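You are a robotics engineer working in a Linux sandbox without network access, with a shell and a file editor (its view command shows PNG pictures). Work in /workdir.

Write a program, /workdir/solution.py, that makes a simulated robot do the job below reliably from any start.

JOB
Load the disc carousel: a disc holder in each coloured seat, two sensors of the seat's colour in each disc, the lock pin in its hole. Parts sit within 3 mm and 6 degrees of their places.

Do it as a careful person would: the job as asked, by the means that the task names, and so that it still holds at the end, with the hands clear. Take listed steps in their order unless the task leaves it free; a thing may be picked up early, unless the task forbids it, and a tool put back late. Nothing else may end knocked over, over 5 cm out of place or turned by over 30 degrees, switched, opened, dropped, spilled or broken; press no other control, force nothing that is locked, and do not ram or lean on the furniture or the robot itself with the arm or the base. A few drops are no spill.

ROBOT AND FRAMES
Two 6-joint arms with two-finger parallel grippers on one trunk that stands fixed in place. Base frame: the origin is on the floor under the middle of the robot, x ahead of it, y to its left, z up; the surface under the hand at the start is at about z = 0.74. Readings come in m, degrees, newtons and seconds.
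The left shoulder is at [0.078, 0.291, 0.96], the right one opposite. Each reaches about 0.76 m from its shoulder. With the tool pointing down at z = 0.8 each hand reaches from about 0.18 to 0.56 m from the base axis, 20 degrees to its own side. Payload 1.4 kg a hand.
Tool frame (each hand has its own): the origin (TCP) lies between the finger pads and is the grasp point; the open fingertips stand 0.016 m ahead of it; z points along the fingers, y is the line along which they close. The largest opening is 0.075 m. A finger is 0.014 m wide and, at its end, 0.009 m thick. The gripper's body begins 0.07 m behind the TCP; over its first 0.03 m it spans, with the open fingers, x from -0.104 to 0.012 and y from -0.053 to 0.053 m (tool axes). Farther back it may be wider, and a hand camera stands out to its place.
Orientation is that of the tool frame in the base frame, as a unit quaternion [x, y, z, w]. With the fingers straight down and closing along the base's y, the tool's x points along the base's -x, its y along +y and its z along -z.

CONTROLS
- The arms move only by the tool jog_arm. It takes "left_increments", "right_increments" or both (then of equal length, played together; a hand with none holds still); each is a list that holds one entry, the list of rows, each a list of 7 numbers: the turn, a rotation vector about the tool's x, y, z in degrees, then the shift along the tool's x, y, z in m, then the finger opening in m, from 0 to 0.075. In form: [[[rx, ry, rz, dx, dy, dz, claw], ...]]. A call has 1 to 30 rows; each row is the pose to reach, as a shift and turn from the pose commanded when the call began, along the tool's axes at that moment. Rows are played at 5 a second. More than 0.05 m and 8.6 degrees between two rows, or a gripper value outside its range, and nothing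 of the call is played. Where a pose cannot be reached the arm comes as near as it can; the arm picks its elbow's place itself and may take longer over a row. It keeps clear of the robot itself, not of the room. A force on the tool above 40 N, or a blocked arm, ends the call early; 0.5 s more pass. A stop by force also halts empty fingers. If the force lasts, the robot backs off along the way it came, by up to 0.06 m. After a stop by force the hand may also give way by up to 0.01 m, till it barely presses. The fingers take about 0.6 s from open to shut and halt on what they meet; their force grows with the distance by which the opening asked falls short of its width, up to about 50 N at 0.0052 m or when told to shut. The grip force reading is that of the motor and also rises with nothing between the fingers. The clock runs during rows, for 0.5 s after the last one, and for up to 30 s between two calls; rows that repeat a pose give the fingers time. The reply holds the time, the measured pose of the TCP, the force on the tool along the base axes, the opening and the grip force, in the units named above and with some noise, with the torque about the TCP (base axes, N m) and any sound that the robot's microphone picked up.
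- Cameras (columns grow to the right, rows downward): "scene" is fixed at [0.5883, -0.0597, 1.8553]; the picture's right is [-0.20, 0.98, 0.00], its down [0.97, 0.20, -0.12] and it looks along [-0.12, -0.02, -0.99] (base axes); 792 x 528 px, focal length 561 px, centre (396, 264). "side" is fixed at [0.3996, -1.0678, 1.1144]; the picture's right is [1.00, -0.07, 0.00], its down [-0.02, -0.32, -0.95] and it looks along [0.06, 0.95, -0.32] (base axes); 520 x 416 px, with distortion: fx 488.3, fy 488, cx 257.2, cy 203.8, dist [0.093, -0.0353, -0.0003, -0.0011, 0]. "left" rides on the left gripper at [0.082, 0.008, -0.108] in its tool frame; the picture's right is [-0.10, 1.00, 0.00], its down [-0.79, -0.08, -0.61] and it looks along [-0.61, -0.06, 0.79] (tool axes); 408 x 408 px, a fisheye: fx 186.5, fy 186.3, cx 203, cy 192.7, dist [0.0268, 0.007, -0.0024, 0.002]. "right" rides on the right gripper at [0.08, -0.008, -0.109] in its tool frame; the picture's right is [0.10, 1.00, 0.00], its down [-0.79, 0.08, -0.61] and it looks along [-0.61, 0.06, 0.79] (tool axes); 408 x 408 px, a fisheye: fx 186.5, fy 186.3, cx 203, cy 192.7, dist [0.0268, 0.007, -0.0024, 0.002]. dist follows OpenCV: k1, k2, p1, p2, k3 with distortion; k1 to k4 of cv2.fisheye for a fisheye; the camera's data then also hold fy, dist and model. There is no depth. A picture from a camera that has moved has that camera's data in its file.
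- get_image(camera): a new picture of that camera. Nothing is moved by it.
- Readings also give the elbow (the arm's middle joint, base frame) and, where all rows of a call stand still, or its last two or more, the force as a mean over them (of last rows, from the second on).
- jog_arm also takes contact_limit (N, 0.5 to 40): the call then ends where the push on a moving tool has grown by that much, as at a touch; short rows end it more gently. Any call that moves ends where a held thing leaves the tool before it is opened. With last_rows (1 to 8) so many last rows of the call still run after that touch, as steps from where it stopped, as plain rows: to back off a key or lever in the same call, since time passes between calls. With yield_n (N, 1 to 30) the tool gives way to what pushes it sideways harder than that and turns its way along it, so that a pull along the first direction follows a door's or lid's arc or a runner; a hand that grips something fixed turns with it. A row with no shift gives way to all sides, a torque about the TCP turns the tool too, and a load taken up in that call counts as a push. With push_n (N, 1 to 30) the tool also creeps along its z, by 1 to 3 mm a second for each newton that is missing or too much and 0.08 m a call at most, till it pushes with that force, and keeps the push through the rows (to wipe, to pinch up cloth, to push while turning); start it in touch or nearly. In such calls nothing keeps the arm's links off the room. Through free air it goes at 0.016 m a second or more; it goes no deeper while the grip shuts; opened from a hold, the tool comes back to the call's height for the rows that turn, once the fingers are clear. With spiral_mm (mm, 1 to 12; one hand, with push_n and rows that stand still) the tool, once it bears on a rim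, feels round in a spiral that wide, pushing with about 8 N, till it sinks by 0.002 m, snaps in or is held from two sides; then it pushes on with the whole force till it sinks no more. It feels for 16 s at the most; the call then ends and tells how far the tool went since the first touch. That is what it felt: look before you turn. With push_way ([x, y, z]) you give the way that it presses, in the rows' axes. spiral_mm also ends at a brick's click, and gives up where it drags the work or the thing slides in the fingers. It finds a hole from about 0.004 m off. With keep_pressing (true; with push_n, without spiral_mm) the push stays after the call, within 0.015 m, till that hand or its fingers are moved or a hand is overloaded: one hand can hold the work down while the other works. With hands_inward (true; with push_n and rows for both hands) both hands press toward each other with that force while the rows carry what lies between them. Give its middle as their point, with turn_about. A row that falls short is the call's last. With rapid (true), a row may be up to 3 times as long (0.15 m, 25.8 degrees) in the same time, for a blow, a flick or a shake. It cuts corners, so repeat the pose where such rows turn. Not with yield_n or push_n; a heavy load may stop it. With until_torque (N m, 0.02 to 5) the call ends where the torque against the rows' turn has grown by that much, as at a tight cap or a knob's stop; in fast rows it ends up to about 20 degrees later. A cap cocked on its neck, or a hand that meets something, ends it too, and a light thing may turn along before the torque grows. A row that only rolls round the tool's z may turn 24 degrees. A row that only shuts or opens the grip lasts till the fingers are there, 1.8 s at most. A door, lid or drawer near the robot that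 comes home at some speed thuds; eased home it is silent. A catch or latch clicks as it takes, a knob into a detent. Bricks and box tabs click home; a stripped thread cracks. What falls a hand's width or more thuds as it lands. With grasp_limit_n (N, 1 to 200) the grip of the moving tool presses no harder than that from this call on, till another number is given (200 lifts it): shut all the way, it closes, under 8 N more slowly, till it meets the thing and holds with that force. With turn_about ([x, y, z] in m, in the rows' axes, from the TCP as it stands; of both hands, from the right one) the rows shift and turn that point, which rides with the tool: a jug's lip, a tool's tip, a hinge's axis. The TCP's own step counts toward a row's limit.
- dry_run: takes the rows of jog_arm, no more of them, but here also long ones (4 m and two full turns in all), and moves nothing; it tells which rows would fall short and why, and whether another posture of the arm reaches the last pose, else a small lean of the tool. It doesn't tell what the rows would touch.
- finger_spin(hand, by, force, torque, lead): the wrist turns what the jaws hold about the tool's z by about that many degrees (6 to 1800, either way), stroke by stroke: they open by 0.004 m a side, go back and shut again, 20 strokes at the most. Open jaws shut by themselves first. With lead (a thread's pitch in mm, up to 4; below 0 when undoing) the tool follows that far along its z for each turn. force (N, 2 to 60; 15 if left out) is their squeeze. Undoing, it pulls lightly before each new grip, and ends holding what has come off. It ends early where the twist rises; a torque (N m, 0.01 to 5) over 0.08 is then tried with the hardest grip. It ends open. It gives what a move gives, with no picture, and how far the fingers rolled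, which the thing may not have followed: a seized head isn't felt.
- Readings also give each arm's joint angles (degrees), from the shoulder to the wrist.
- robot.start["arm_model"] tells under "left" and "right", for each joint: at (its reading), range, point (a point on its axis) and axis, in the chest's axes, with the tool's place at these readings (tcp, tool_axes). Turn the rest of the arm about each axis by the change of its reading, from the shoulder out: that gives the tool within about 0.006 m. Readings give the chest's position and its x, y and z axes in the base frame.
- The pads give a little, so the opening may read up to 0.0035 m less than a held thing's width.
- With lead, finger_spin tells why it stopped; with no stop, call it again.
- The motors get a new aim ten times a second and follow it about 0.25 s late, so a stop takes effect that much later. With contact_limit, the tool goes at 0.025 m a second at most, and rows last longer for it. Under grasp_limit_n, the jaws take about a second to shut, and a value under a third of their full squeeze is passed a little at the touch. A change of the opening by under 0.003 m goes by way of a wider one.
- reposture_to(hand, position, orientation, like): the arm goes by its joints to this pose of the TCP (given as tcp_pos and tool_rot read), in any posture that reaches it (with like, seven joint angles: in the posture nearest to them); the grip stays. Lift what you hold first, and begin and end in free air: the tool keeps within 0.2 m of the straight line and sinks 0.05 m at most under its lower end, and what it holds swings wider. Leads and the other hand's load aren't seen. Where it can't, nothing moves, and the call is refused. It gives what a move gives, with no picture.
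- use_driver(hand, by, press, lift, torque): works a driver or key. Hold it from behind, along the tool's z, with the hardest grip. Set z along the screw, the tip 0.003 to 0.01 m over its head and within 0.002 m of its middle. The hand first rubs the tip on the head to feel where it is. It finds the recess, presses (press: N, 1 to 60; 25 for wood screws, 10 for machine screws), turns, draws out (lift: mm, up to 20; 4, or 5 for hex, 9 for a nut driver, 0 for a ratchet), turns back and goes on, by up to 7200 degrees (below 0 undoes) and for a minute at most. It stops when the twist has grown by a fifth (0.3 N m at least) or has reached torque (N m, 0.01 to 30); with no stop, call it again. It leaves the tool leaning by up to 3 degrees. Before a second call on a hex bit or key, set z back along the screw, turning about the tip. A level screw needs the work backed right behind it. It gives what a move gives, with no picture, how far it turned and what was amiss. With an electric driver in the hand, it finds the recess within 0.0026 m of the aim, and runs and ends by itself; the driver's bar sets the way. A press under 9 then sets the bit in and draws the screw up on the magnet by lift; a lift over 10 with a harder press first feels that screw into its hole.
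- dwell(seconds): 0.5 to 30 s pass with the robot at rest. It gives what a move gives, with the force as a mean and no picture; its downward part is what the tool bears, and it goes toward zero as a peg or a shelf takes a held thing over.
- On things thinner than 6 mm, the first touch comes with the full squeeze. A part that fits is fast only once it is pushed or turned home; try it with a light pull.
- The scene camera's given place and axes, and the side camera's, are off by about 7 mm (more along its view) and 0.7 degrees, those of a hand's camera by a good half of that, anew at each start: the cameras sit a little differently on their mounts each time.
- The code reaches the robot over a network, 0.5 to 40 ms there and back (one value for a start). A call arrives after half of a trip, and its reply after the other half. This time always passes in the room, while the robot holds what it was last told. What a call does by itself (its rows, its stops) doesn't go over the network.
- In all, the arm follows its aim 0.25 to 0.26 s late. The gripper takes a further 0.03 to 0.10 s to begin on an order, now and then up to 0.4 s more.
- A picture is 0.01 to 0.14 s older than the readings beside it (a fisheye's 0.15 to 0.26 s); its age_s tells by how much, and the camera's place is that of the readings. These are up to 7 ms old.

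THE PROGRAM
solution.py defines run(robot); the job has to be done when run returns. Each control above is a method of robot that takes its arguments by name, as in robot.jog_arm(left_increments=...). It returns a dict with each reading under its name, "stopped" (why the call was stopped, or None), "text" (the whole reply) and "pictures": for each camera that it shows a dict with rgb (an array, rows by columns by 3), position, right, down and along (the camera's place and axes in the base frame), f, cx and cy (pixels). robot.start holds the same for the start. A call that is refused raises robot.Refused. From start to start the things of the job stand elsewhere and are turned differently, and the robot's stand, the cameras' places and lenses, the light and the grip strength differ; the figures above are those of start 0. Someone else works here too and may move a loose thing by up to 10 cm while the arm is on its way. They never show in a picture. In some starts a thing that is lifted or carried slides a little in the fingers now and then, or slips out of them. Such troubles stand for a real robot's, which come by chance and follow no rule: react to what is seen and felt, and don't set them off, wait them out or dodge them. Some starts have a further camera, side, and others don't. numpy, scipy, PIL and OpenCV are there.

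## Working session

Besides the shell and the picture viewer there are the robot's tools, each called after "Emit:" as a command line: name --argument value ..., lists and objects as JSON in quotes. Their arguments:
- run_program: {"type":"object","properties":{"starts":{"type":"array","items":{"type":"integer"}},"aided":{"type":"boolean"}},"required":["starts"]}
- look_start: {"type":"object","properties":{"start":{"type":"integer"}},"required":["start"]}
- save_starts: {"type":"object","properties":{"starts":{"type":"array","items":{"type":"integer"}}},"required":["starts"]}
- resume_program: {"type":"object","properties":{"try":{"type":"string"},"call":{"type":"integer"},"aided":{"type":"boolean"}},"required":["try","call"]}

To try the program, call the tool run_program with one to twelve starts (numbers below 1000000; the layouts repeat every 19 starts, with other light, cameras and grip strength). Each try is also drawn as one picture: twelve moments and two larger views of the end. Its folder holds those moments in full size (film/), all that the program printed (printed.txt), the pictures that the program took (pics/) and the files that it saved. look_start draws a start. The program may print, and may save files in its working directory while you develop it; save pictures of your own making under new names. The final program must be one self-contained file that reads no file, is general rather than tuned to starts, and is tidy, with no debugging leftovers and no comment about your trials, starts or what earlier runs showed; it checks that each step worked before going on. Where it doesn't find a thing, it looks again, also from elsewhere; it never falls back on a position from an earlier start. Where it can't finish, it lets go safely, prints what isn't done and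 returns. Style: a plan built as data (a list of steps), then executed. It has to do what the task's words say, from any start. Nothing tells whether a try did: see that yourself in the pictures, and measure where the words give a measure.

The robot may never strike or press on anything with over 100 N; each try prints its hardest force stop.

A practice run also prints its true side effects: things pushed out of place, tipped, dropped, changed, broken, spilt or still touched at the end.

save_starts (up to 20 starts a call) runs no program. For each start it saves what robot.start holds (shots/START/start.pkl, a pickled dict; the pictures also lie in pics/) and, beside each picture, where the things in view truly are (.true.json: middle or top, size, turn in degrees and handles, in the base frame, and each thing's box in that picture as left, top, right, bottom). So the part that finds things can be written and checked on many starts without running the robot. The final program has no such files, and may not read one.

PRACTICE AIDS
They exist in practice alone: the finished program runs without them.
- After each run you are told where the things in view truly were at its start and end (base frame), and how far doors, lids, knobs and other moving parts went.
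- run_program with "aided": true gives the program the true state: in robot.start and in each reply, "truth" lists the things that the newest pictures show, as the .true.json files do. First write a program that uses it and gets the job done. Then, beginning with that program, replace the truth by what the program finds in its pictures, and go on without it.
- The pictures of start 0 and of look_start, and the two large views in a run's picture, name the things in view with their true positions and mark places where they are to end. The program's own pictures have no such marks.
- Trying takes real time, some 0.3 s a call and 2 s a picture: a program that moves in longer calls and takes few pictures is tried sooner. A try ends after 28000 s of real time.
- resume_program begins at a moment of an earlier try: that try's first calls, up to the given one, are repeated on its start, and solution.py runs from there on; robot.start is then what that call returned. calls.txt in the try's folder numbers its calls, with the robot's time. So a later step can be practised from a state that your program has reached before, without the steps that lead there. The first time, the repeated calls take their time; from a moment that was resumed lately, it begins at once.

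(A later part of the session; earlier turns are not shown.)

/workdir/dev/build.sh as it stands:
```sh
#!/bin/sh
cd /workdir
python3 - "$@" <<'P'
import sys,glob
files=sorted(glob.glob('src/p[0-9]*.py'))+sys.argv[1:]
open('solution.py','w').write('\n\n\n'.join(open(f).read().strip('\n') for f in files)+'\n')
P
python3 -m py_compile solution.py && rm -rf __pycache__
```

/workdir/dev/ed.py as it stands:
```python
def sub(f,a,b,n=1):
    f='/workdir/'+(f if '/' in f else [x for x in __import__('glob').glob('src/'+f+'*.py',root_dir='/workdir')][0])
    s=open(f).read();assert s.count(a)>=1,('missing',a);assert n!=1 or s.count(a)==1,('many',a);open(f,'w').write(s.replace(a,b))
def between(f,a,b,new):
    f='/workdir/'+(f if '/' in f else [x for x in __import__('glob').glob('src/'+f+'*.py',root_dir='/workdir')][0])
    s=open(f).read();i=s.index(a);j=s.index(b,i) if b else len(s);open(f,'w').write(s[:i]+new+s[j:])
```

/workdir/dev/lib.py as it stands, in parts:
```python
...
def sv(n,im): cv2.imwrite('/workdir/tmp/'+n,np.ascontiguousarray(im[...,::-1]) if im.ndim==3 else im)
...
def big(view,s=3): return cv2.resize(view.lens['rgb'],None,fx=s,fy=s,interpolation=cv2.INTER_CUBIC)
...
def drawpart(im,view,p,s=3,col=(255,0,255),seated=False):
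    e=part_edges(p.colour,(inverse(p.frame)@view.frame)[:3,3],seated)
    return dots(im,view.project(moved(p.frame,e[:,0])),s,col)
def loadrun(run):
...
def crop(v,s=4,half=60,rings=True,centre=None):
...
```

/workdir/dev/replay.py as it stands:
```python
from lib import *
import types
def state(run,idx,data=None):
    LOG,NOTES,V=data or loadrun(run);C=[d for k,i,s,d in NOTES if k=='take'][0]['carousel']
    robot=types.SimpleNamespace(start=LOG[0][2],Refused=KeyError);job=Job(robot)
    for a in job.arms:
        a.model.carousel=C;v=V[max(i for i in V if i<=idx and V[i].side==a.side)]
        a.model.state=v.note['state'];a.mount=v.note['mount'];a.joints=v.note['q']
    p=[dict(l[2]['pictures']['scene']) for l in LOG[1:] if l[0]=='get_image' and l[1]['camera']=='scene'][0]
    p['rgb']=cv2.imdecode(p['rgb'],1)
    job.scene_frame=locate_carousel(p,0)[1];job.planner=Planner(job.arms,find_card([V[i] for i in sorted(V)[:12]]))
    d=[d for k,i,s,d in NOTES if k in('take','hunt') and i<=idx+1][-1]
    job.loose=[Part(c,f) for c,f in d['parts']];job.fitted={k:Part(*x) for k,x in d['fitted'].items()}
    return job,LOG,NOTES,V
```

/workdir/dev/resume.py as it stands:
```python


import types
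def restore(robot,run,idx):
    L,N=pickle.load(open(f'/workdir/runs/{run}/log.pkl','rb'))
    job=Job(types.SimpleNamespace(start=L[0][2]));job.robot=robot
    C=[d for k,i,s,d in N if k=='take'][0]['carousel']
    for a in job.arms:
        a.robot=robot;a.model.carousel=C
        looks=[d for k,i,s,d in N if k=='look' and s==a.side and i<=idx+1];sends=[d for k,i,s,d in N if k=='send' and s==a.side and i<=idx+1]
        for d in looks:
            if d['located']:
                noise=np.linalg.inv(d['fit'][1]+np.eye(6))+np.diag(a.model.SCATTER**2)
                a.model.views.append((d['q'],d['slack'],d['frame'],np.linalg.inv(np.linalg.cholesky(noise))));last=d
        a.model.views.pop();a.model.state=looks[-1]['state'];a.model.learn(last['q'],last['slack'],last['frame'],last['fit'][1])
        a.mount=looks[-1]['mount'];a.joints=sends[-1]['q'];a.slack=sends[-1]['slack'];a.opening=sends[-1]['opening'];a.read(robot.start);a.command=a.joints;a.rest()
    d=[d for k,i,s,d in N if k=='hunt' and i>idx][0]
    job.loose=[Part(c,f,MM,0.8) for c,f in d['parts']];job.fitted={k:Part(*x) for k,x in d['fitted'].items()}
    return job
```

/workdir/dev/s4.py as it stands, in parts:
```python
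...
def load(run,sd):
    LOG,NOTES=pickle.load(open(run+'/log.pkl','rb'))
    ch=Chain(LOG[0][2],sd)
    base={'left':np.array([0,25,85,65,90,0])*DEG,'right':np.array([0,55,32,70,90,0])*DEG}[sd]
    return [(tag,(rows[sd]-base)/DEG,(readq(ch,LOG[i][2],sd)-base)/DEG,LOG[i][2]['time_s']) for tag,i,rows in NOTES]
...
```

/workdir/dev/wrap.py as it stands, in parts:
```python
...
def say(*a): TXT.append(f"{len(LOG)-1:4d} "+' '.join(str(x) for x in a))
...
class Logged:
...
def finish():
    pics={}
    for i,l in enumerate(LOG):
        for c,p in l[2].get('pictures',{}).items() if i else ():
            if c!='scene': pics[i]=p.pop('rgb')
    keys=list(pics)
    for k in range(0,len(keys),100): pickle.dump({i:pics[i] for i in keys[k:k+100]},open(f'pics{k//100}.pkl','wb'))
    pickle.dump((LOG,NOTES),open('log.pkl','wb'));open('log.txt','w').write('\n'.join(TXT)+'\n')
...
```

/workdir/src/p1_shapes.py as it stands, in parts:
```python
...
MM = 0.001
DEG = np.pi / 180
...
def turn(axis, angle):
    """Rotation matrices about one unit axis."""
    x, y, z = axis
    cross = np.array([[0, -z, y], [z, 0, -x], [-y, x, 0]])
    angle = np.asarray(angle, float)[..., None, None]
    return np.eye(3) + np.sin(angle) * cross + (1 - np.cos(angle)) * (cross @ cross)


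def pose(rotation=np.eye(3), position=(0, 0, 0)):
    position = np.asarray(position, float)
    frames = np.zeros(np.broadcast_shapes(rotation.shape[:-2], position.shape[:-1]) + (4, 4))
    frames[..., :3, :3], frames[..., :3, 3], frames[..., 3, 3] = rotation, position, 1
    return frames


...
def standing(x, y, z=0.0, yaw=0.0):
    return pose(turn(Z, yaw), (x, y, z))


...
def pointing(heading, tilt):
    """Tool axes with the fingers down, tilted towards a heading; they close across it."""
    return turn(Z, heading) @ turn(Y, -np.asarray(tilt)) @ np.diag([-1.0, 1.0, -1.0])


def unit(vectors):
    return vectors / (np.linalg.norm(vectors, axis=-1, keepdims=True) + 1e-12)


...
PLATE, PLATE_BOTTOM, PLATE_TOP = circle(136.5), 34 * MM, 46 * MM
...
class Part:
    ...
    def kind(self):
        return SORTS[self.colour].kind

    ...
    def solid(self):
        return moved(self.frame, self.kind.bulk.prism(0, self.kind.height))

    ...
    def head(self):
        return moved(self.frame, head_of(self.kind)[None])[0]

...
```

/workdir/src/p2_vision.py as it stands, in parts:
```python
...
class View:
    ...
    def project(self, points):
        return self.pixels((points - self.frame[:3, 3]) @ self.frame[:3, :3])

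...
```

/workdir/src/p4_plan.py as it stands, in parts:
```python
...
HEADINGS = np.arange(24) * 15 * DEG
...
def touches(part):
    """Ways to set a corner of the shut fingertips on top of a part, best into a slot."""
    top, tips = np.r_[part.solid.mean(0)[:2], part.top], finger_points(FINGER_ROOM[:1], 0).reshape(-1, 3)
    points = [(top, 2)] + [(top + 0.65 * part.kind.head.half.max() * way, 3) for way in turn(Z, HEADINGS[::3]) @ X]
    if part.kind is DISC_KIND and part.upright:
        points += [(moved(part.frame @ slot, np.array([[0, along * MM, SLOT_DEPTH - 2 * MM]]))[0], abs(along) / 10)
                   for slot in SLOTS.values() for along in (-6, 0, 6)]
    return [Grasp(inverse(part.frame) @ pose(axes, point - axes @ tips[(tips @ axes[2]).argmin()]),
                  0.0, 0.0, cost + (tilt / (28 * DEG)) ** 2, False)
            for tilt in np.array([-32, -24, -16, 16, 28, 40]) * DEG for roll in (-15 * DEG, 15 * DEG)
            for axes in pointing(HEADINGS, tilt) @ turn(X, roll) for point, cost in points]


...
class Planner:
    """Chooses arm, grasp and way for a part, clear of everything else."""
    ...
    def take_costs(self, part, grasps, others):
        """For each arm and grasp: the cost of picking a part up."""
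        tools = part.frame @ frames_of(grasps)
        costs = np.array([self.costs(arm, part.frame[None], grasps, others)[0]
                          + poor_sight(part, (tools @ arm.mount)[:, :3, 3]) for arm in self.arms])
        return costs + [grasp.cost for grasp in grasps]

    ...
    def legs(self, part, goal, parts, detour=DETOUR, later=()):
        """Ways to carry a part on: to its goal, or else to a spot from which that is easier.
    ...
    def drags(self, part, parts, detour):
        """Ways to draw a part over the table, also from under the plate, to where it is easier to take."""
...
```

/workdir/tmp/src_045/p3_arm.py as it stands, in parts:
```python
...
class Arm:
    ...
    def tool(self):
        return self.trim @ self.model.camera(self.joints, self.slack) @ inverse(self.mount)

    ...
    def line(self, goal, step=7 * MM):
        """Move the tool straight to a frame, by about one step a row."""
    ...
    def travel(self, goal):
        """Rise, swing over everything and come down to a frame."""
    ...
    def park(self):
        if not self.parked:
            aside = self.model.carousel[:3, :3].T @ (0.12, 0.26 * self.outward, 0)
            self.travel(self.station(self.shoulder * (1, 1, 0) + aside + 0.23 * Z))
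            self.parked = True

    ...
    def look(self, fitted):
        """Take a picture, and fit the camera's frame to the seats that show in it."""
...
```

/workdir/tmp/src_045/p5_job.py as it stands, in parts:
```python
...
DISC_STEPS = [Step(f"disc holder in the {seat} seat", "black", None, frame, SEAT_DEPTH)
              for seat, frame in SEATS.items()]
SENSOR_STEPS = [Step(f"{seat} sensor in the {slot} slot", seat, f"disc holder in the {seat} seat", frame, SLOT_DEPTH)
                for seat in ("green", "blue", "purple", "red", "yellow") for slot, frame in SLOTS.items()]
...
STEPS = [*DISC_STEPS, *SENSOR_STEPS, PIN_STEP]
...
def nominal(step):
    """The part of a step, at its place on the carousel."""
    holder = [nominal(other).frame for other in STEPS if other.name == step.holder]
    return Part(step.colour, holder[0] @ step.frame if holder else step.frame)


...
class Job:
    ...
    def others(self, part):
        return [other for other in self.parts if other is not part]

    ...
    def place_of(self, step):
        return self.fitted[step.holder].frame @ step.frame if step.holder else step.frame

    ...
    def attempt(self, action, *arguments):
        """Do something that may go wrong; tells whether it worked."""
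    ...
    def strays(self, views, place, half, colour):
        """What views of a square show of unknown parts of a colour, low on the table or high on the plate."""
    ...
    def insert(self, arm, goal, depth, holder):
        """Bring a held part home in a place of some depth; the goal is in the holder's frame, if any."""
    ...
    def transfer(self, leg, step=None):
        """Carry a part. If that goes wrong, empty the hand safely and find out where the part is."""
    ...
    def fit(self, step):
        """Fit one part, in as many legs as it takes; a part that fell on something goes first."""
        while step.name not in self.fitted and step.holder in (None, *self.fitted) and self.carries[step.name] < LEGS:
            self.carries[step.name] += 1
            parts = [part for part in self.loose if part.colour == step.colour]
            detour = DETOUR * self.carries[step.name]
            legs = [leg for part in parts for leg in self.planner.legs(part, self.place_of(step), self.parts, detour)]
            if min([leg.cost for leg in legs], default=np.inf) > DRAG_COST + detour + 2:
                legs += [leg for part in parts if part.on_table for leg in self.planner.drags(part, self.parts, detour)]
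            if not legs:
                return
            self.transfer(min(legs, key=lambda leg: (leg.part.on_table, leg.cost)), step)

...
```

```bash
cd /workdir && cat > tmp/e.py <<'E'
import sys;sys.path.insert(0,'dev')
from ed import *
sub('p4','''    points = [(top, 2)] + [(top + 0.65 * part.kind.head.half.max() * way, 3) for way in turn(Z, HEADINGS[::3]) @ X]
''','''    outline = (part.solid - top) * (1, 1, 0)
    farthest = np.unique((turn(Z, HEADINGS[::3]) @ X @ outline.T).argmax(1))
    points = [(top, 2)] + [(top + 0.68 * corner, 3) for corner in outline[farthest]]
''')
E
python3 tmp/e.py; cat > dev/up2.py <<'E'
from replay import *
job,LOG,NOTES,V=state('044_123',812)
vs=[V[i] for i in (847,851,855)]
for v in vs: v.located=True
p=max(job.strays(vs,np.array([-.09,-.088,.01]),0.04,'yellow'),key=lambda p:p.match)
for p in (p,Part('yellow',pickle.load(open('tmp/p123.pkl','rb')))):
    job.loose=[q for q in job.loose if q.colour!='yellow']+[p];print('on table',p.on_table,p.solid[:,2].min(),p.top)
    g=touches(p);c=job.planner.take_costs(p,g,job.others(p));print(len(g),np.isfinite(c).sum(1),c.min(1))
    goal=job.place_of(SENSOR_STEPS[-1])
    for l in job.planner.legs(p,goal,job.parts): print('leg',l.arm.side,l.cost)
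    for l in job.planner.drags(p,job.parts,2): print('drag',l.arm.side,round(l.cost,1),((l.goal-p.frame)[:2,3]*1000).round())
E
OMP_NUM_THREADS=1 python3 dev/up2.py
```

```text
on table False 0.004707766332718207 0.015707766371158217
1440 [2 0] [15.2385     inf]
drag left 27.7 [-35. -35.]
drag left 27.7 [-25. -43.]
drag left 26.5 [-43. -74.]
drag left 27.4 [-13. -48.]
drag left 29.0 [ -0. -50.]
drag left 41.5 [ 13. -48.]
on table True -0.0027623623822053047 0.016781048599359215
2016 [4 0] [14.4832     inf]
drag left 27.3 [-35. -35.]
drag left 28.1 [-25. -43.]
drag left 27.5 [-43. -74.]
drag left 27.9 [-13. -48.]
drag left 30.4 [ -0. -50.]
drag left 42.9 [ 13. -48.]
```

```bash
cd /workdir && cat > tmp/e.py <<'E'
import sys;sys.path.insert(0,'dev')
from ed import *
sub('p5','''                legs += [leg for part in parts if part.on_table for leg in self.planner.drags(part, self.parts, detour)]
''','''                low = [part for part in parts if part.on_table or part.top < PLATE_BOTTOM]
                legs += [leg for part in low for leg in self.planner.drags(part, self.parts, detour)]
''')
E
python3 tmp/e.py; cat > tmp/main123.py <<'E'
def _run(robot):
    job=restore(robot,'044_start123',800);job.planner=Planner(job.arms,standing(0.214,0.1,0,-0.178))
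    job.arms[0].parked=True
    job.attempt(job.hunt,job.arms[1].tool[:3,3],['yellow']);job.attempt(job.seek)
    job.tours=0
    job.fit(SENSOR_STEPS[-1])
    print([s.name for s in STEPS if s.name not in job.fitted])
def run(robot):
    LOG.append(('start',{},robot.start,0))
    try: _run(Logged(robot))
    except Exception: print(traceback.format_exc(limit=-4))
    finally: finish()
E
sh dev/build.sh dev/wrap.py dev/resume.py tmp/main123.py
```

```text
(no output)
```

Emit:
resume_program --try "044_start123" --call 800

```text
start 123: the program ran to its end; ended at 1368 s after 112 calls; force stops 0; side effects: none; picture: runs/046_start123/film.png
truly, at the start (base frame, m): disc holder middle [0.339, 0.335, 0.75], turned 68.0 degrees; green-top sensor middle [0.391, -0.141, 0.758], turned -159.0 degrees; green-top sensor middle [0.594, -0.467, 0.758], turned 99.0 degrees; disc holder middle [0.49, 0.147, 0.75], turned -38.0 degrees; blue-top sensor middle [0.452, -0.522, 0.758], turned -179.0 degrees; blue-top sensor middle [0.648, -0.415, 0.758], turned -110.0 degrees; disc holder middle [0.584, 0.227, 0.75], turned 75.0 degrees; purple-top sensor middle [0.636, -0.28, 0.758], turned -145.0 degrees; purple-top sensor middle [0.323, -0.19, 0.758], turned 170.0 degrees; disc holder middle [0.476, 0.324, 0.75], turned -126.0 degrees; red-top sensor middle [0.695, -0.262, 0.758], turned 72.0 degrees; red-top sensor middle [0.331, -0.077, 0.758], turned -31.0 degrees; disc holder middle [0.609, 0.134, 0.75], turned 178.0 degrees; yellow-top sensor middle [0.59, -0.14, 0.758], turned -91.0 degrees; yellow-top sensor middle [0.32, -0.337, 0.758], turned 39.0 degrees; lock pin middle [0.328, -0.452, 0.763], turned -70.0 degrees
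truly, at the end (base frame, m): disc holder middle [0.406, 0.034, 0.796], turned -126.0 degrees; green-top sensor middle [0.394, -0.081, 0.815], turned -55.0 degrees; green-top sensor middle [0.415, -0.066, 0.815], turned 125.0 degrees; disc holder middle [0.406, -0.073, 0.796], turned -55.0 degrees; blue-top sensor middle [0.504, -0.095, 0.815], turned -162.0 degrees; blue-top sensor middle [0.512, -0.12, 0.815], turned 19.0 degrees; disc holder middle [0.569, -0.019, 0.796], turned 90.0 degrees; purple-top sensor middle [0.584, -0.019, 0.815], turned 92.0 degrees; purple-top sensor middle [0.558, -0.019, 0.815], turned 91.0 degrees; disc holder middle [0.507, 0.066, 0.796], turned 162.0 degrees; red-top sensor middle [0.508, 0.072, 0.815], turned 162.0 degrees; red-top sensor middle [0.503, 0.052, 0.816], turned -18.0 degrees; disc holder middle [0.508, -0.106, 0.796], turned 17.0 degrees; yellow-top sensor middle [0.395, 0.042, 0.815], turned 53.0 degrees; yellow-top sensor middle [0.415, 0.027, 0.815], turned 53.0 degrees; lock pin middle [0.328, -0.452, 0.763], turned -70.0 degrees
['lock pin in its hole']
```

```bash
cd /workdir; cut -c1-170 runs/046_start123/log.txt | grep -vE "settle"; grep -nE "red" runs/044_start123/log.txt | grep -E "sits|SITS|refit" | tail -22 | cut -c1-150
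```

```text
   6   look r True 193 1.04 tip moved [0.6 -0.0 0.3] q [23, 53, 45, 82, 92, -1]
  10   look r True 113 0.98 tip moved [-0.6 0.7 0.1] q [18, 52, 46, 83, 93, -42]
  14   look r True 203 1.02 tip moved [0.7 -0.8 -0.3] q [27, 52, 48, 82, 92, 41]
  14   stray yel_[-73.8 -167.6 5.5][-1.0, 0.0, -0.0]/0.90
  14  HUNT [-56.4 -131.9 195.4] ['yellow'] found ['yel_[-73.8 -167.6 5.5][-1.0, 0.0, -0.0]/0.90']
  14 STEP yellow sensor in the outer slot loose 2
  14  TAKE right yel_[-73.8 -167.6 5.5][-1.0, 0.0, -0.0]/0.90  tilt 20 w [36.0] pad [-7.5 -2.7 18.0] skew [0. 0.] cost 11.5 last False
  18   look r True 26 0.87 tip moved [-0.3 -0.3 -0.4] q [17, 27, 111, 35, 75, -58]
  18     refit yellow 41/56 [-0.1 1.0 -0.5][0.3 -0.0 0.0] at [-102.1 -159.1 5.6] 62.0
  19   line z [35.5] miss [-0.1 -0.2 -0.6] F [0.0, 0.6, 1.8]
  21   look r False 18 0.95 tip moved [0.1 0.1 -0.0] q [17, 32, 114, 27, 76, -57]
  21     refit yellow 42/58 [0.2 -0.5 0.6][0.5 -0.0 0.0] at [-101.6 -159.8 5.4] 61.8
  22   line z [22.3] miss [-0.4 0.7 -0.2] F [-0.4, -0.3, 0.8]
  24   look r False 8 1.0 tip moved [-0.0 0.0 -0.0] q [17, 34, 115, 24, 76, -57]
  24     refit yellow 41/58 [-0.1 0.1 -0.0][-0.1 0.0 -0.0] at [-101.6 -159.6 5.4] 61.8
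  25   grip [0.0 34.6] 55.8
  25   held off [-0.2 -0.5 0.0][0.0 0.0 -0.1]
  26   line z [57.0] miss [-2.3 -0.4 -1.0] F [-0.4, -0.2, -2.1]
  26  DOWN yel_[-114.5 129.5 5.5][-1.0, 0.0, 0.0]/0.00 tilt 20
  30   look r True 86 0.91 tip moved [-0.5 -0.7 -0.0] q [51, 70, 38, 79, 73, -101]
  30     refit yellow 36/58 [-0.1 0.1 0.0][-0.0 -0.0 0.0] at [-130.5 103.2 29.2] -97.9
  30     refit yellow 36/58 [-0.1 0.1 -0.0][-0.0 -0.0 0.0] at [-130.5 103.2 29.2] -97.9
  31   line z [30.1] miss [1.2 1.9 2.2] F [0.2, 0.2, 2.1]
  33   look r True 71 0.95 tip moved [-0.9 0.7 -0.3] q [51, 71, 39, 76, 73, -101]
  33     refit yellow 12/58 [-0.1 0.1 0.0][-0.0 0.0 0.0] at [-128.3 106.8 15.4] 48.2
  33     refit yellow 12/58 [-0.1 0.1 -0.0][-0.0 0.0 0.0] at [-128.3 106.8 15.4] 48.2
  35   line z [18.5] miss [1.8 3.6 5.4] F [0.8, 0.7, 1.1]
  37   look r True 57 0.92 tip moved [0.7 -1.2 0.2] q [51, 72, 39, 75, 72, -101]
  37     refit yellow 3/58 [0.0 0.0 0.0][0.0 0.0 -0.0] at [-126.0 106.6 7.4] 46.6
  37     refit yellow 3/58 [0.0 0.0 0.0][0.0 0.0 -0.0] at [-126.0 106.6 7.4] 46.6
  38   grip [46.0 45.5] 0.1
  39   line z [59.5] miss [-1.5 -2.1 -5.0] F [0.1, 0.7, -1.3]
  46   look l True 156 1.03 tip moved [0.1 0.3 -0.1] q [34, 43, 64, 73, 89, -2]
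  50   look l True 149 1.02 tip moved [-0.3 0.3 0.2] q [40, 41, 66, 71, 89, 39]
  54   look l True 119 0.94 tip moved [0.5 -0.5 -0.0] q [28, 41, 67, 71, 90, -42]
  54   stray yel_[-111.0 131.2 5.5][1.0, -0.0, -0.0]/0.91
  54  HUNT [-113.2 117.5 54.5] ['yellow'] found ['yel_[-111.0 131.2 5.5][1.0, -0.0, -0.0]/0.91']
  54  TAKE left yel_[-111.0 131.2 5.5][1.0, -0.0, -0.0]/0.91  tilt 50 w [25.0] pad [7.7 0.0 40.2] skew [0. 0.] cost 7.0 last False
  58   look l True 42 0.74 tip moved [-0.2 0.1 -0.3] q [14, 39, 100, 57, 41, -114]
  58     refit yellow 49/58 [0.2 -0.9 -1.2][0.1 -0.0 -0.0] at [-126.6 105.3 5.7] 37.7
  59   line z [32.9] miss [-0.9 1.0 -1.6] F [-1.1, 0.5, 2.4]
  61   look l False 0 0.0 tip moved [0.2 0.1 0.3] q [14, 44, 102, 50, 41, -114]
  61     refit yellow 48/58 [0.4 0.5 -0.2][1.1 -0.0 -0.0] at [-126.3 104.9 6.1] 37.8
  62   line z [20.2] miss [1.3 0.2 -0.4] F [1.0, 0.7, 0.9]
  65   look l False 1 0.03 tip moved [0.2 0.2 0.2] q [14, 45, 103, 48, 41, -113]
  65     refit yellow 48/58 [0.2 0.2 -0.1][-0.8 0.0 0.0] at [-126.1 104.7 6.3] 37.7
  66   grip [0.0 24.4] 54.6
  66   held off [-1.1 0.0 -0.2][0.0 0.2 0.0]
  67   line z [56.4] miss [-2.1 0.5 -1.9] F [0.2, -0.2, -2.0]
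  67  DOWN yel[-120.0 165.0 29.0]45/0.00 tilt -40
  72   look l True 173 1.0 tip moved [0.6 0.9 0.3] q [7, 54, 84, 69, 59, 43]
  72     refit yellow 50/58 [-0.9 0.0 0.1][0.0 -0.0 -0.0] at [-120.6 164.1 24.3] 44.9
  73   line z [56.0] miss [0.2 1.0 -0.9] F [-1.0, 0.1, 1.5]
  75   look l True 156 0.97 tip moved [-0.4 -1.3 0.3] q [7, 56, 84, 66, 59, 42]
  75     refit yellow 52/58 [-0.0 0.0 0.0][0.0 0.0 0.0] at [-120.9 163.9 7.4] 44.7
  76   line z [44.5] miss [-0.2 0.3 1.1] F [-0.7, -0.4, 1.9]
  78   look l True 136 0.94 tip moved [-0.1 -0.1 0.3] q [6, 57, 84, 65, 59, 43]
  78     refit yellow 48/58 [0.3 0.0 -0.0][0.0 -0.0 -0.0] at [-121.0 164.7 -2.1] 45.1
  79   grip [41.0 41.4] 0.1
  80   line z [80.9] miss [-1.4 0.3 -0.5] F [-1.1, 0.6, -2.0]
  82   look l True 180 1.02 tip moved [0.2 0.2 -0.3] q [6, 53, 84, 70, 59, 43]
  82     refit yellow 58/58 [0.5 -0.1 -0.0][0.0 0.0 0.1] at [-120.6 165.0 -0.0] 45.2
  82  TAKE left yel[-120.6 165.0 29.0]45/0.00  tilt 16 w [25.1] pad [0.0 0.0 33.6] skew [0. 0.] cost 2.4 last True
  86   look l True 99 0.94 tip moved [-0.4 0.4 -0.3] q [28, 21, 114, 39, 104, 72]
  86     refit yellow 58/58 [0.0 0.0 0.0][0.0 0.0 -0.1] at [-120.5 165.0 0.0] 45.9
  87   line z [58.6] miss [-0.8 0.7 -1.2] F [1.2, -0.1, 1.0]
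  89   look l True 60 0.94 tip moved [-0.2 -0.1 0.1] q [28, 25, 117, 32, 104, 73]
  89     refit yellow 58/58 [-0.3 0.3 -0.0][0.0 0.0 0.1] at [-120.9 165.0 -0.0] 46.0
  90   line z [43.2] miss [0.2 0.3 -0.8] F [-1.4, -0.5, 1.0]
  92   look l True 42 0.84 tip moved [0.2 -0.1 0.1] q [28, 28, 118, 29, 104, 72]
  92     refit yellow 54/58 [-0.2 -0.1 -0.0][0.0 0.0 0.8] at [-121.0 164.8 -0.0] 46.7
  93   grip [0.0 24.1] 55.3
  93   held off [-0.7 0.0 0.6][0.0 -0.0 0.0]
  94   line z [77.5] miss [-1.3 1.5 -1.4] F [-0.1, -0.5, -2.6]
  94  PUT [-85.4 62.3 57.0]
  98   look l True 153 1.02 tip moved [1.0 0.3 0.4] q [38, 31, 89, 42, 89, 0]
  98     refit yellow 26/58 [-0.2 -0.0 -0.2][-0.0 -0.0 0.0] at [-85.0 60.7 88.5] -36.7
  98     refit yellow 28/58 [-0.2 -0.0 -0.2][-0.0 -0.0 0.0] at [-85.0 60.7 88.5] -36.7
  98     refit black 73/80 [-0.0 -0.0 0.0][0.0 0.0 -0.2] at [-74.8 54.6 46.0] 143.6
  99   line z [114.7] miss [1.2 -0.8 -0.7] F [-0.1, -1.0, 1.4]
 101   look l True 141 0.99 tip moved [-0.4 -0.4 0.4] q [38, 33, 91, 39, 90, 0]
 101     refit yellow 33/58 [0.5 0.0 0.6][0.0 0.0 -0.0] at [-84.2 60.9 72.3] -36.5
 101     refit yellow 33/58 [0.5 0.0 0.6][0.0 0.0 -0.0] at [-84.2 60.9 72.3] -36.5
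 101     refit black 74/78 [0.1 0.1 -0.0][0.0 0.0 0.2] at [-74.9 54.6 46.0] 143.7
 105   dip [6.4] moved [-1.0 1.0 -7.3] F [1.9, -1.2, -0.1]
 106   press [8.6 0.0] moved [0.5 -0.1 -4.4] F [-1.9, 1.4, 3.6]
 108   look l True 123 0.94 tip moved [0.1 -0.2 0.5] q [38, 34, 92, 37, 90, 0]
 108     refit yellow 39/58 [-0.1 0.0 -0.1][-0.0 0.0 -0.0] at [-85.3 62.4 57.5] -36.9
 108     refit yellow 40/58 [-0.1 0.0 -0.1][-0.0 0.0 -0.0] at [-85.3 62.4 57.5] -36.9
 108     refit black 13/13 [0.0 -0.0 -0.0][0.0 0.0 -0.0] at [-75.0 54.7 46.0] 143.7
 109   grip [41.1 41.3] 0.2
 110   line z [134.9] miss [-0.8 1.2 -1.8] F [-1.1, -1.0, -1.9]
 112   look l True 147 1.02 tip moved [0.1 0.0 -0.1] q [38, 32, 88, 45, 90, 0]
 112     refit yellow 58/58 [1.0 -0.3 0.0][0.0 0.0 -0.4] at [-84.6 61.6 57.0] -37.3
 112   sits yellow off [-1.1 0.1 0.0][0.0 0.0 -1.1]
640: 734     refit red 28/58 [-0.0 -0.0 0.0][0.0 -0.0 0.0] at [31.6 100.0 74.2] -107.5
641: 734     refit red 25/58 [0.5 -0.0 -2.2][0.0 -0.0 0.0] at [31.5 99.5 72.0] -107.5
648: 743     refit red 0/58 [0.0 0.0 0.0][-0.0 -0.0 0.0] at [32.5 99.5 57.4] -107.9
649: 743     refit red 22/58 [1.9 0.0 -9.1][-0.0 -0.0 0.0] at [31.9 97.7 48.4] -107.9
654: 747     refit red 32/33 [1.8 -0.2 -0.0][0.0 0.0 0.1] at [31.8 97.9 57.0] -107.9
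655: 747   sits red off [-2.0 -0.1 -0.0][0.0 0.0 -0.3]
787: 976     refit red 57/58 [0.7 0.0 0.0][0.0 0.0 -0.1] at [25.1 76.0 57.0] 71.0
788: 976   sits red off [1.1 -0.4 0.0][0.0 0.0 -1.3]
789: 976     refit red 38/41 [-2.9 -0.4 0.0][0.0 0.0 0.3] at [32.3 100.7 57.0] -107.6
790: 976   sits red off [0.9 0.2 -0.0][0.0 0.0 0.0]
876:1157     refit red 57/58 [0.5 0.2 0.0][0.0 0.0 0.0] at [24.9 75.9 57.0] 71.2
877:1157   sits red off [1.0 -0.3 0.0][0.0 0.0 -1.2]
878:1157     refit red 34/36 [-2.5 -0.6 0.0][0.0 0.0 0.3] at [32.0 100.4 57.0] -107.5
879:1157   sits red off [0.5 0.4 -0.0][0.0 0.0 0.1]
1052:1532     refit red 58/58 [0.6 0.0 0.0][0.0 0.0 0.3] at [25.1 75.9 57.0] 71.4
1053:1532   sits red off [1.1 -0.5 0.0][0.0 0.0 -0.9]
1054:1532     refit red 39/40 [-2.7 -0.4 0.0][0.0 0.0 0.2] at [32.2 100.6 57.0] -107.7
1055:1532   sits red off [0.7 0.3 -0.0][0.0 0.0 -0.1]
1094:1540     refit red 58/58 [0.8 -0.1 0.0][0.0 0.0 0.2] at [25.3 76.0 57.0] 71.3
1095:1540   sits red off [1.2 -0.6 0.0][0.0 0.0 -1.1]
1096:1540     refit red 39/39 [-2.9 -0.2 0.0][0.0 0.0 0.1] at [32.5 100.7 57.0] -107.8
1097:1540   sits red off [0.9 0.0 -0.0][0.0 0.0 -0.2]
```

View /workdir/runs/046_start123/film.png

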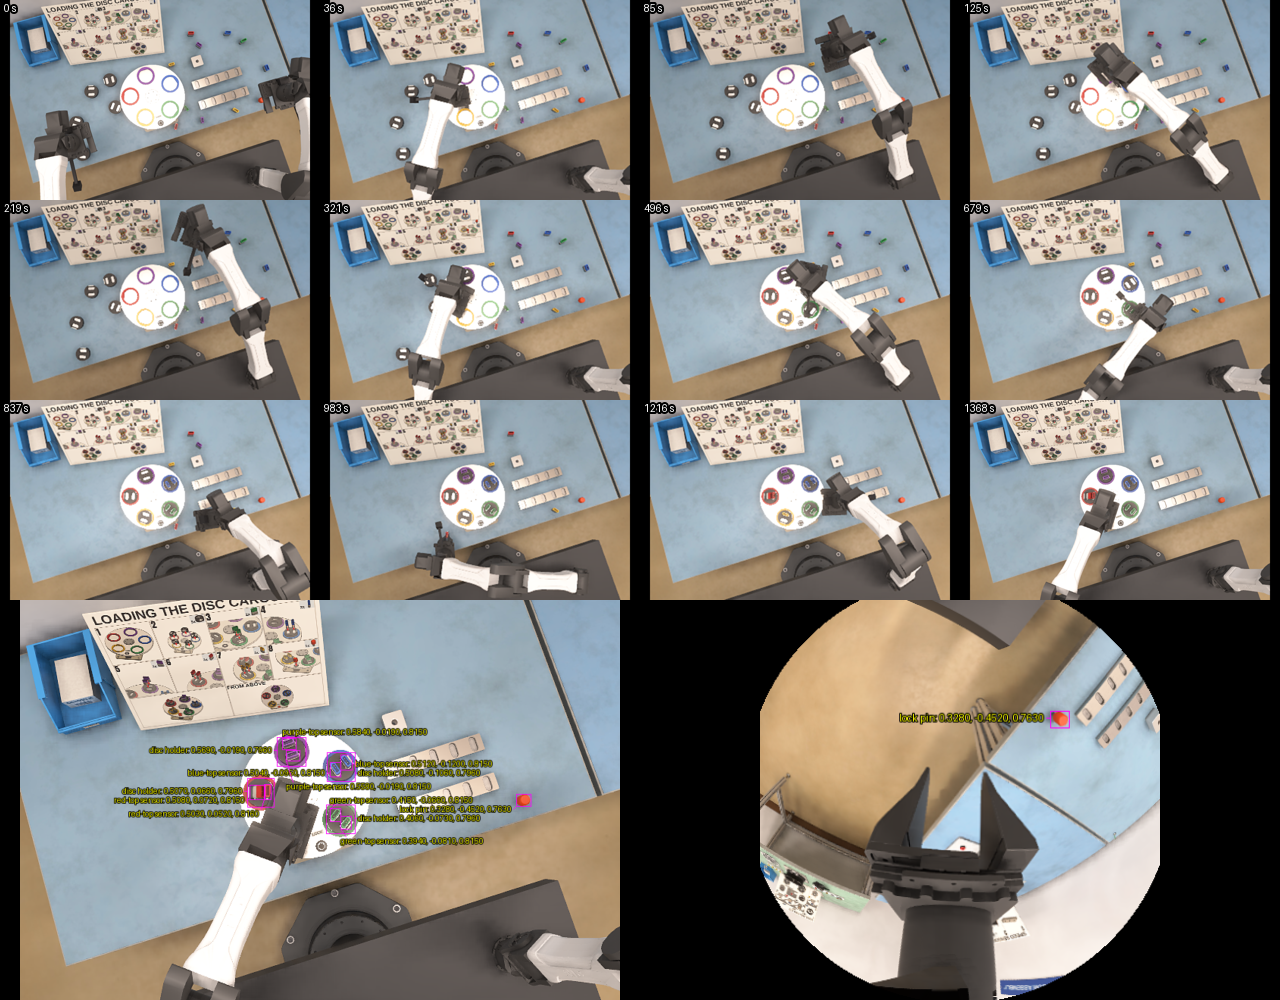

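```bash
cd /workdir && cat > dev/zz2.py <<'E'
from lib import *
ims=[]
for run,idx in (('046_123',(6,14,46,50)),('046_123',(54,98,112,82)),('044_123',(747,804,812,976))):
  V=loadrun(run)[2];P=np.array([.028,.087,.085])
  for i in idx:
    v=V[i];r=crop(v,6,32,centre=v.project(P[None])[0]);im=r[0].copy()
    u=v.project(P[None])[0];x,y=(np.clip(u,32,408-32)*6).astype(int);full=big(v,6)
    for s in SENSOR_STEPS:
        if s.colour=='red': drawpart(full,v,nominal(s),6,(0,255,255))
    im=full[y-192:y+192,x-192:x+192].copy()
    cv2.putText(im,f'{run} {i}',(3,20),0,0.6,(255,0,255),2);ims.append(im)
sv('a.png',np.vstack([np.hstack(ims[i:i+4]) for i in range(0,len(ims),4)]))
E
OMP_NUM_THREADS=1 python3 dev/zz2.py; sed -n 619,655p runs/044_start123/log.txt | cut -c1-150
```

```text
 711  TAKE right red[216.1 -241.8 29.0]162/0.92  tilt 45 w [25.1] pad [0.0 0.0 34.2] skew [0. 0.] cost 6.5 last True
 716   look r False 0 0.0 tip moved [0.6 -0.2 0.2] q [8, 71, 37, 34, 110, 19]
 716     refit red 54/58 [-0.3 0.7 0.2][0.0 0.0 -0.3] at [216.2 -242.5 0.2] 161.2
 717   line z [56.3] miss [-0.3 0.4 1.3] F [-1.9, -0.3, 2.3]
 719   look r False 0 0.0 tip moved [0.4 -0.3 -0.2] q [8, 73, 40, 29, 110, 19]
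 719     refit red 54/58 [0.7 1.1 -0.8][0.0 0.0 0.2] at [215.2 -243.4 -0.6] 161.4
 719   settle True 0 [1.0 0.9 1.9] -> [1.0 0.9 1.9][0.0 -0.1 -0.1]
 720   line z [40.6] miss [0.2 0.6 2.2] F [0.8, -0.4, 1.7]
 722   settle True 2 [0.1 0.6 2.1] -> [0.5 0.1 -0.3][-0.3 -0.4 -0.3]
 724   look r False 0 0.0 tip moved [-0.1 -0.0 -0.2] q [8, 74, 42, 25, 111, 19]
 724     refit red 47/58 [0.4 -0.8 -0.6][0.0 0.0 -0.2] at [215.1 -242.5 -1.2] 161.2
 725   grip [0.0 24.4] 54.8
 725   held off [1.1 -0.0 -0.2][-0.0 -0.4 0.0]
 726   line z [75.4] miss [-2.7 -0.4 -6.8] F [-0.6, -0.5, -2.3]
 726  PUT [32.3 100.1 57.0]
 731   look r True 63 0.94 tip moved [2.3 -1.0 -0.1] q [35, 55, 57, 33, 66, -29]
 731     refit red 28/58 [-0.1 -0.0 0.3][0.0 -0.0 0.0] at [32.9 100.4 90.7] -107.7
 731     refit red 26/58 [0.4 -0.0 -2.0][0.0 -0.0 0.0] at [32.7 100.0 88.3] -107.7
 731     refit black 15/16 [-0.2 -0.0 -0.0][0.0 0.0 0.0] at [28.4 87.5 46.0] 72.4
 732   line z [113.1] miss [-0.2 0.7 3.2] F [0.5, -0.2, 1.7]
 734   look r True 60 0.9 tip moved [-0.4 -0.7 -1.0] q [35, 55, 59, 30, 66, -29]
 734     refit red 28/58 [-0.0 -0.0 0.0][0.0 -0.0 0.0] at [31.6 100.0 74.2] -107.5
 734     refit red 25/58 [0.5 -0.0 -2.2][0.0 -0.0 0.0] at [31.5 99.5 72.0] -107.5
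 734     refit black 13/16 [-0.1 0.0 -0.0][0.0 0.0 -0.0] at [28.3 87.4 46.0] 72.4
 738   settle True 4 [-2.3 -1.2 8.2] -> [0.5 0.1 3.1][0.2 -0.1 -0.0]
 739   dip [6.7] moved [-0.9 -2.1 -3.5] F [2.6, 1.7, 0.7]
 740   press [9.0 0.0] moved [0.1 1.3 -0.9] F [-0.2, -0.9, 3.5]
 741   press [9.0 3.0] moved [0.1 -0.3 -8.3] F [-5.8, -3.7, 1.3]
 743   look r True 50 0.79 tip moved [-0.3 0.0 1.0] q [35, 57, 61, 26, 66, -29]
 743     refit red 0/58 [0.0 0.0 0.0][-0.0 -0.0 0.0] at [32.5 99.5 57.4] -107.9
 743     refit red 22/58 [1.9 0.0 -9.1][-0.0 -0.0 0.0] at [31.9 97.7 48.4] -107.9
 743     refit black 5/16 [0.0 0.0 0.0][0.0 0.0 0.0] at [28.3 87.4 46.0] 72.4
 744   grip [41.1 40.9] 0.0
 745   line z [133.6] miss [-0.4 -1.7 -4.7] F [-0.3, -0.3, -1.8]
 747   look r True 60 0.95 tip moved [-0.5 0.7 -0.1] q [35, 55, 57, 33, 66, -29]
 747     refit red 32/33 [1.8 -0.2 -0.0][0.0 0.0 0.1] at [31.8 97.9 57.0] -107.9
 747   sits red off [-2.0 -0.1 -0.0][0.0 0.0 -0.3]
```

View /workdir/tmp/a.png

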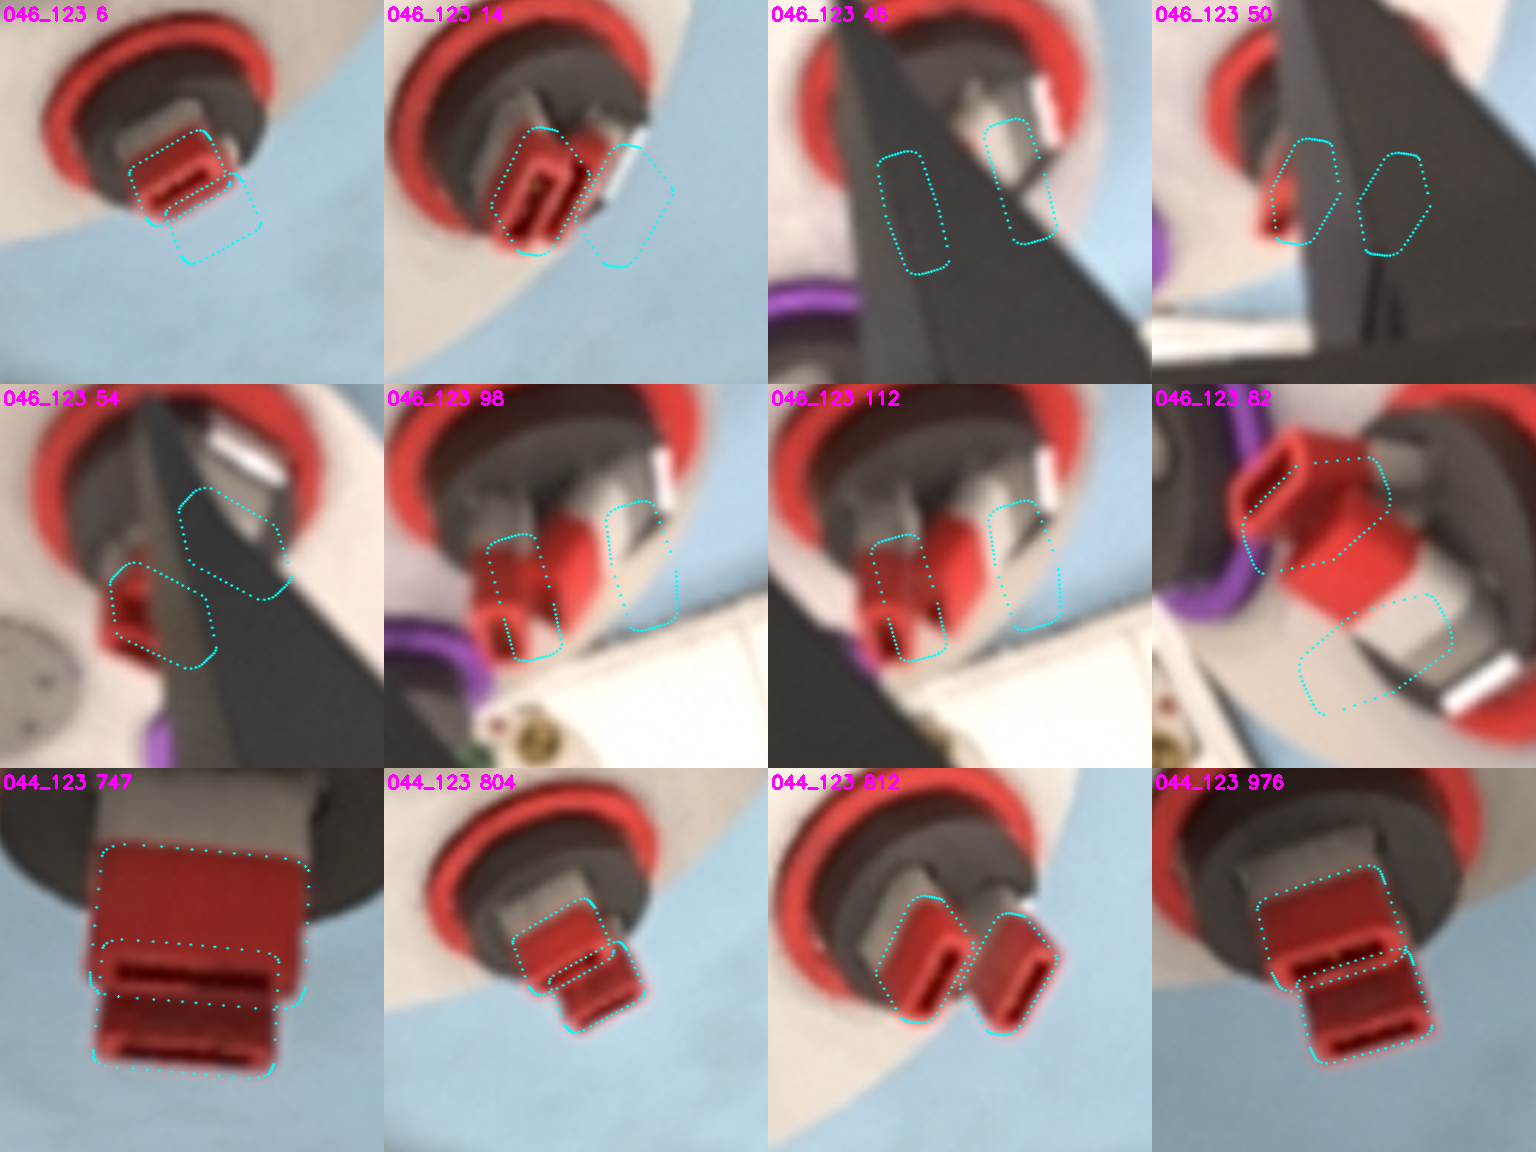

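```bash
cd /workdir && cat > tmp/main123.py <<'E'
TIP_R=0.151
def _run(robot):
    job=restore(robot,'044_start123',800);job.planner=Planner(job.arms,standing(0.214,0.1,0,-0.178))
    job.arms[0].parked=True;step=SENSOR_STEPS[-1]
    job.attempt(job.hunt,job.arms[1].tool[:3,3],['yellow'])
    part=[p for p in job.loose if p.colour=='yellow'][0]
    job.transfer(min(job.planner.legs(part,job.place_of(step),job.parts),key=lambda l:l.cost),step)
    part=[p for p in job.loose if p.colour=='yellow'][0];c=part.solid.mean(0)*(1,1,0);out=unit(c)
    arm=job.arms[0];job.park(but=arm);arm.opening=0.0
    def tool(r,z): 
        axes=pointing(np.arctan2(-out[1],-out[0]),22*DEG);return pose(axes,out*r+z*Z-axes@(0.019*Z))
    r0=np.linalg.norm(c)+0.04
    arm.travel(tool(r0,0.04));job.look(arm);arm.line(tool(r0,0.004));job.look(arm);arm.line(tool(TIP_R,0.004),3*MM);arm.line(tool(r0,0.03));arm.line(tool(r0,0.07))
    job.loose.remove(part);say('PUSHED')
    job.attempt(job.hunt,out*0.14,['yellow']);job.attempt(job.seek)
    job.tours=1
    job.attempt(job.stage,DISC_STEPS+SENSOR_STEPS)
    print([s.name for s in STEPS if s.name not in job.fitted])
def run(robot):
    LOG.append(('start',{},robot.start,0))
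    try: _run(Logged(robot))
    except Exception: print(traceback.format_exc(limit=-4))
    finally: finish()
E
sh dev/build.sh dev/wrap.py dev/resume.py tmp/main123.py
```

```text
(no output)
```

Emit:
resume_program --try "044_start123" --call 800

```text
start 123: the program ran to its end; ended at 1970 s after 411 calls; force stops 0; side effects: none; picture: runs/047_start123/film.png
truly, at the start (base frame, m): disc holder middle [0.339, 0.335, 0.75], turned 68.0 degrees; green-top sensor middle [0.391, -0.141, 0.758], turned -159.0 degrees; green-top sensor middle [0.594, -0.467, 0.758], turned 99.0 degrees; disc holder middle [0.49, 0.147, 0.75], turned -38.0 degrees; blue-top sensor middle [0.452, -0.522, 0.758], turned -179.0 degrees; blue-top sensor middle [0.648, -0.415, 0.758], turned -110.0 degrees; disc holder middle [0.584, 0.227, 0.75], turned 75.0 degrees; purple-top sensor middle [0.636, -0.28, 0.758], turned -145.0 degrees; purple-top sensor middle [0.323, -0.19, 0.758], turned 170.0 degrees; disc holder middle [0.476, 0.324, 0.75], turned -126.0 degrees; red-top sensor middle [0.695, -0.262, 0.758], turned 72.0 degrees; red-top sensor middle [0.331, -0.077, 0.758], turned -31.0 degrees; disc holder middle [0.609, 0.134, 0.75], turned 178.0 degrees; yellow-top sensor middle [0.59, -0.14, 0.758], turned -91.0 degrees; yellow-top sensor middle [0.32, -0.337, 0.758], turned 39.0 degrees; lock pin middle [0.328, -0.452, 0.763], turned -70.0 degrees
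truly, at the end (base frame, m): disc holder middle [0.406, 0.034, 0.796], turned -126.0 degrees; green-top sensor middle [0.394, -0.081, 0.815], turned -55.0 degrees; green-top sensor middle [0.415, -0.066, 0.815], turned 125.0 degrees; disc holder middle [0.406, -0.073, 0.796], turned -55.0 degrees; blue-top sensor middle [0.504, -0.095, 0.815], turned -162.0 degrees; blue-top sensor middle [0.512, -0.12, 0.815], turned 19.0 degrees; disc holder middle [0.569, -0.019, 0.796], turned 90.0 degrees; purple-top sensor middle [0.584, -0.019, 0.815], turned 92.0 degrees; purple-top sensor middle [0.558, -0.019, 0.815], turned 91.0 degrees; disc holder middle [0.507, 0.066, 0.796], turned 162.0 degrees; red-top sensor middle [0.508, 0.072, 0.815], turned 162.0 degrees; red-top sensor middle [0.503, 0.052, 0.816], turned -18.0 degrees; disc holder middle [0.508, -0.106, 0.796], turned 17.0 degrees; yellow-top sensor middle [0.395, 0.042, 0.815], turned 53.0 degrees; yellow-top sensor middle [0.415, 0.027, 0.815], turned 53.0 degrees; lock pin middle [0.328, -0.452, 0.763], turned -70.0 degrees
no longer in place: red sensor in the outer slot
['red sensor in the outer slot', 'lock pin in its hole']
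```

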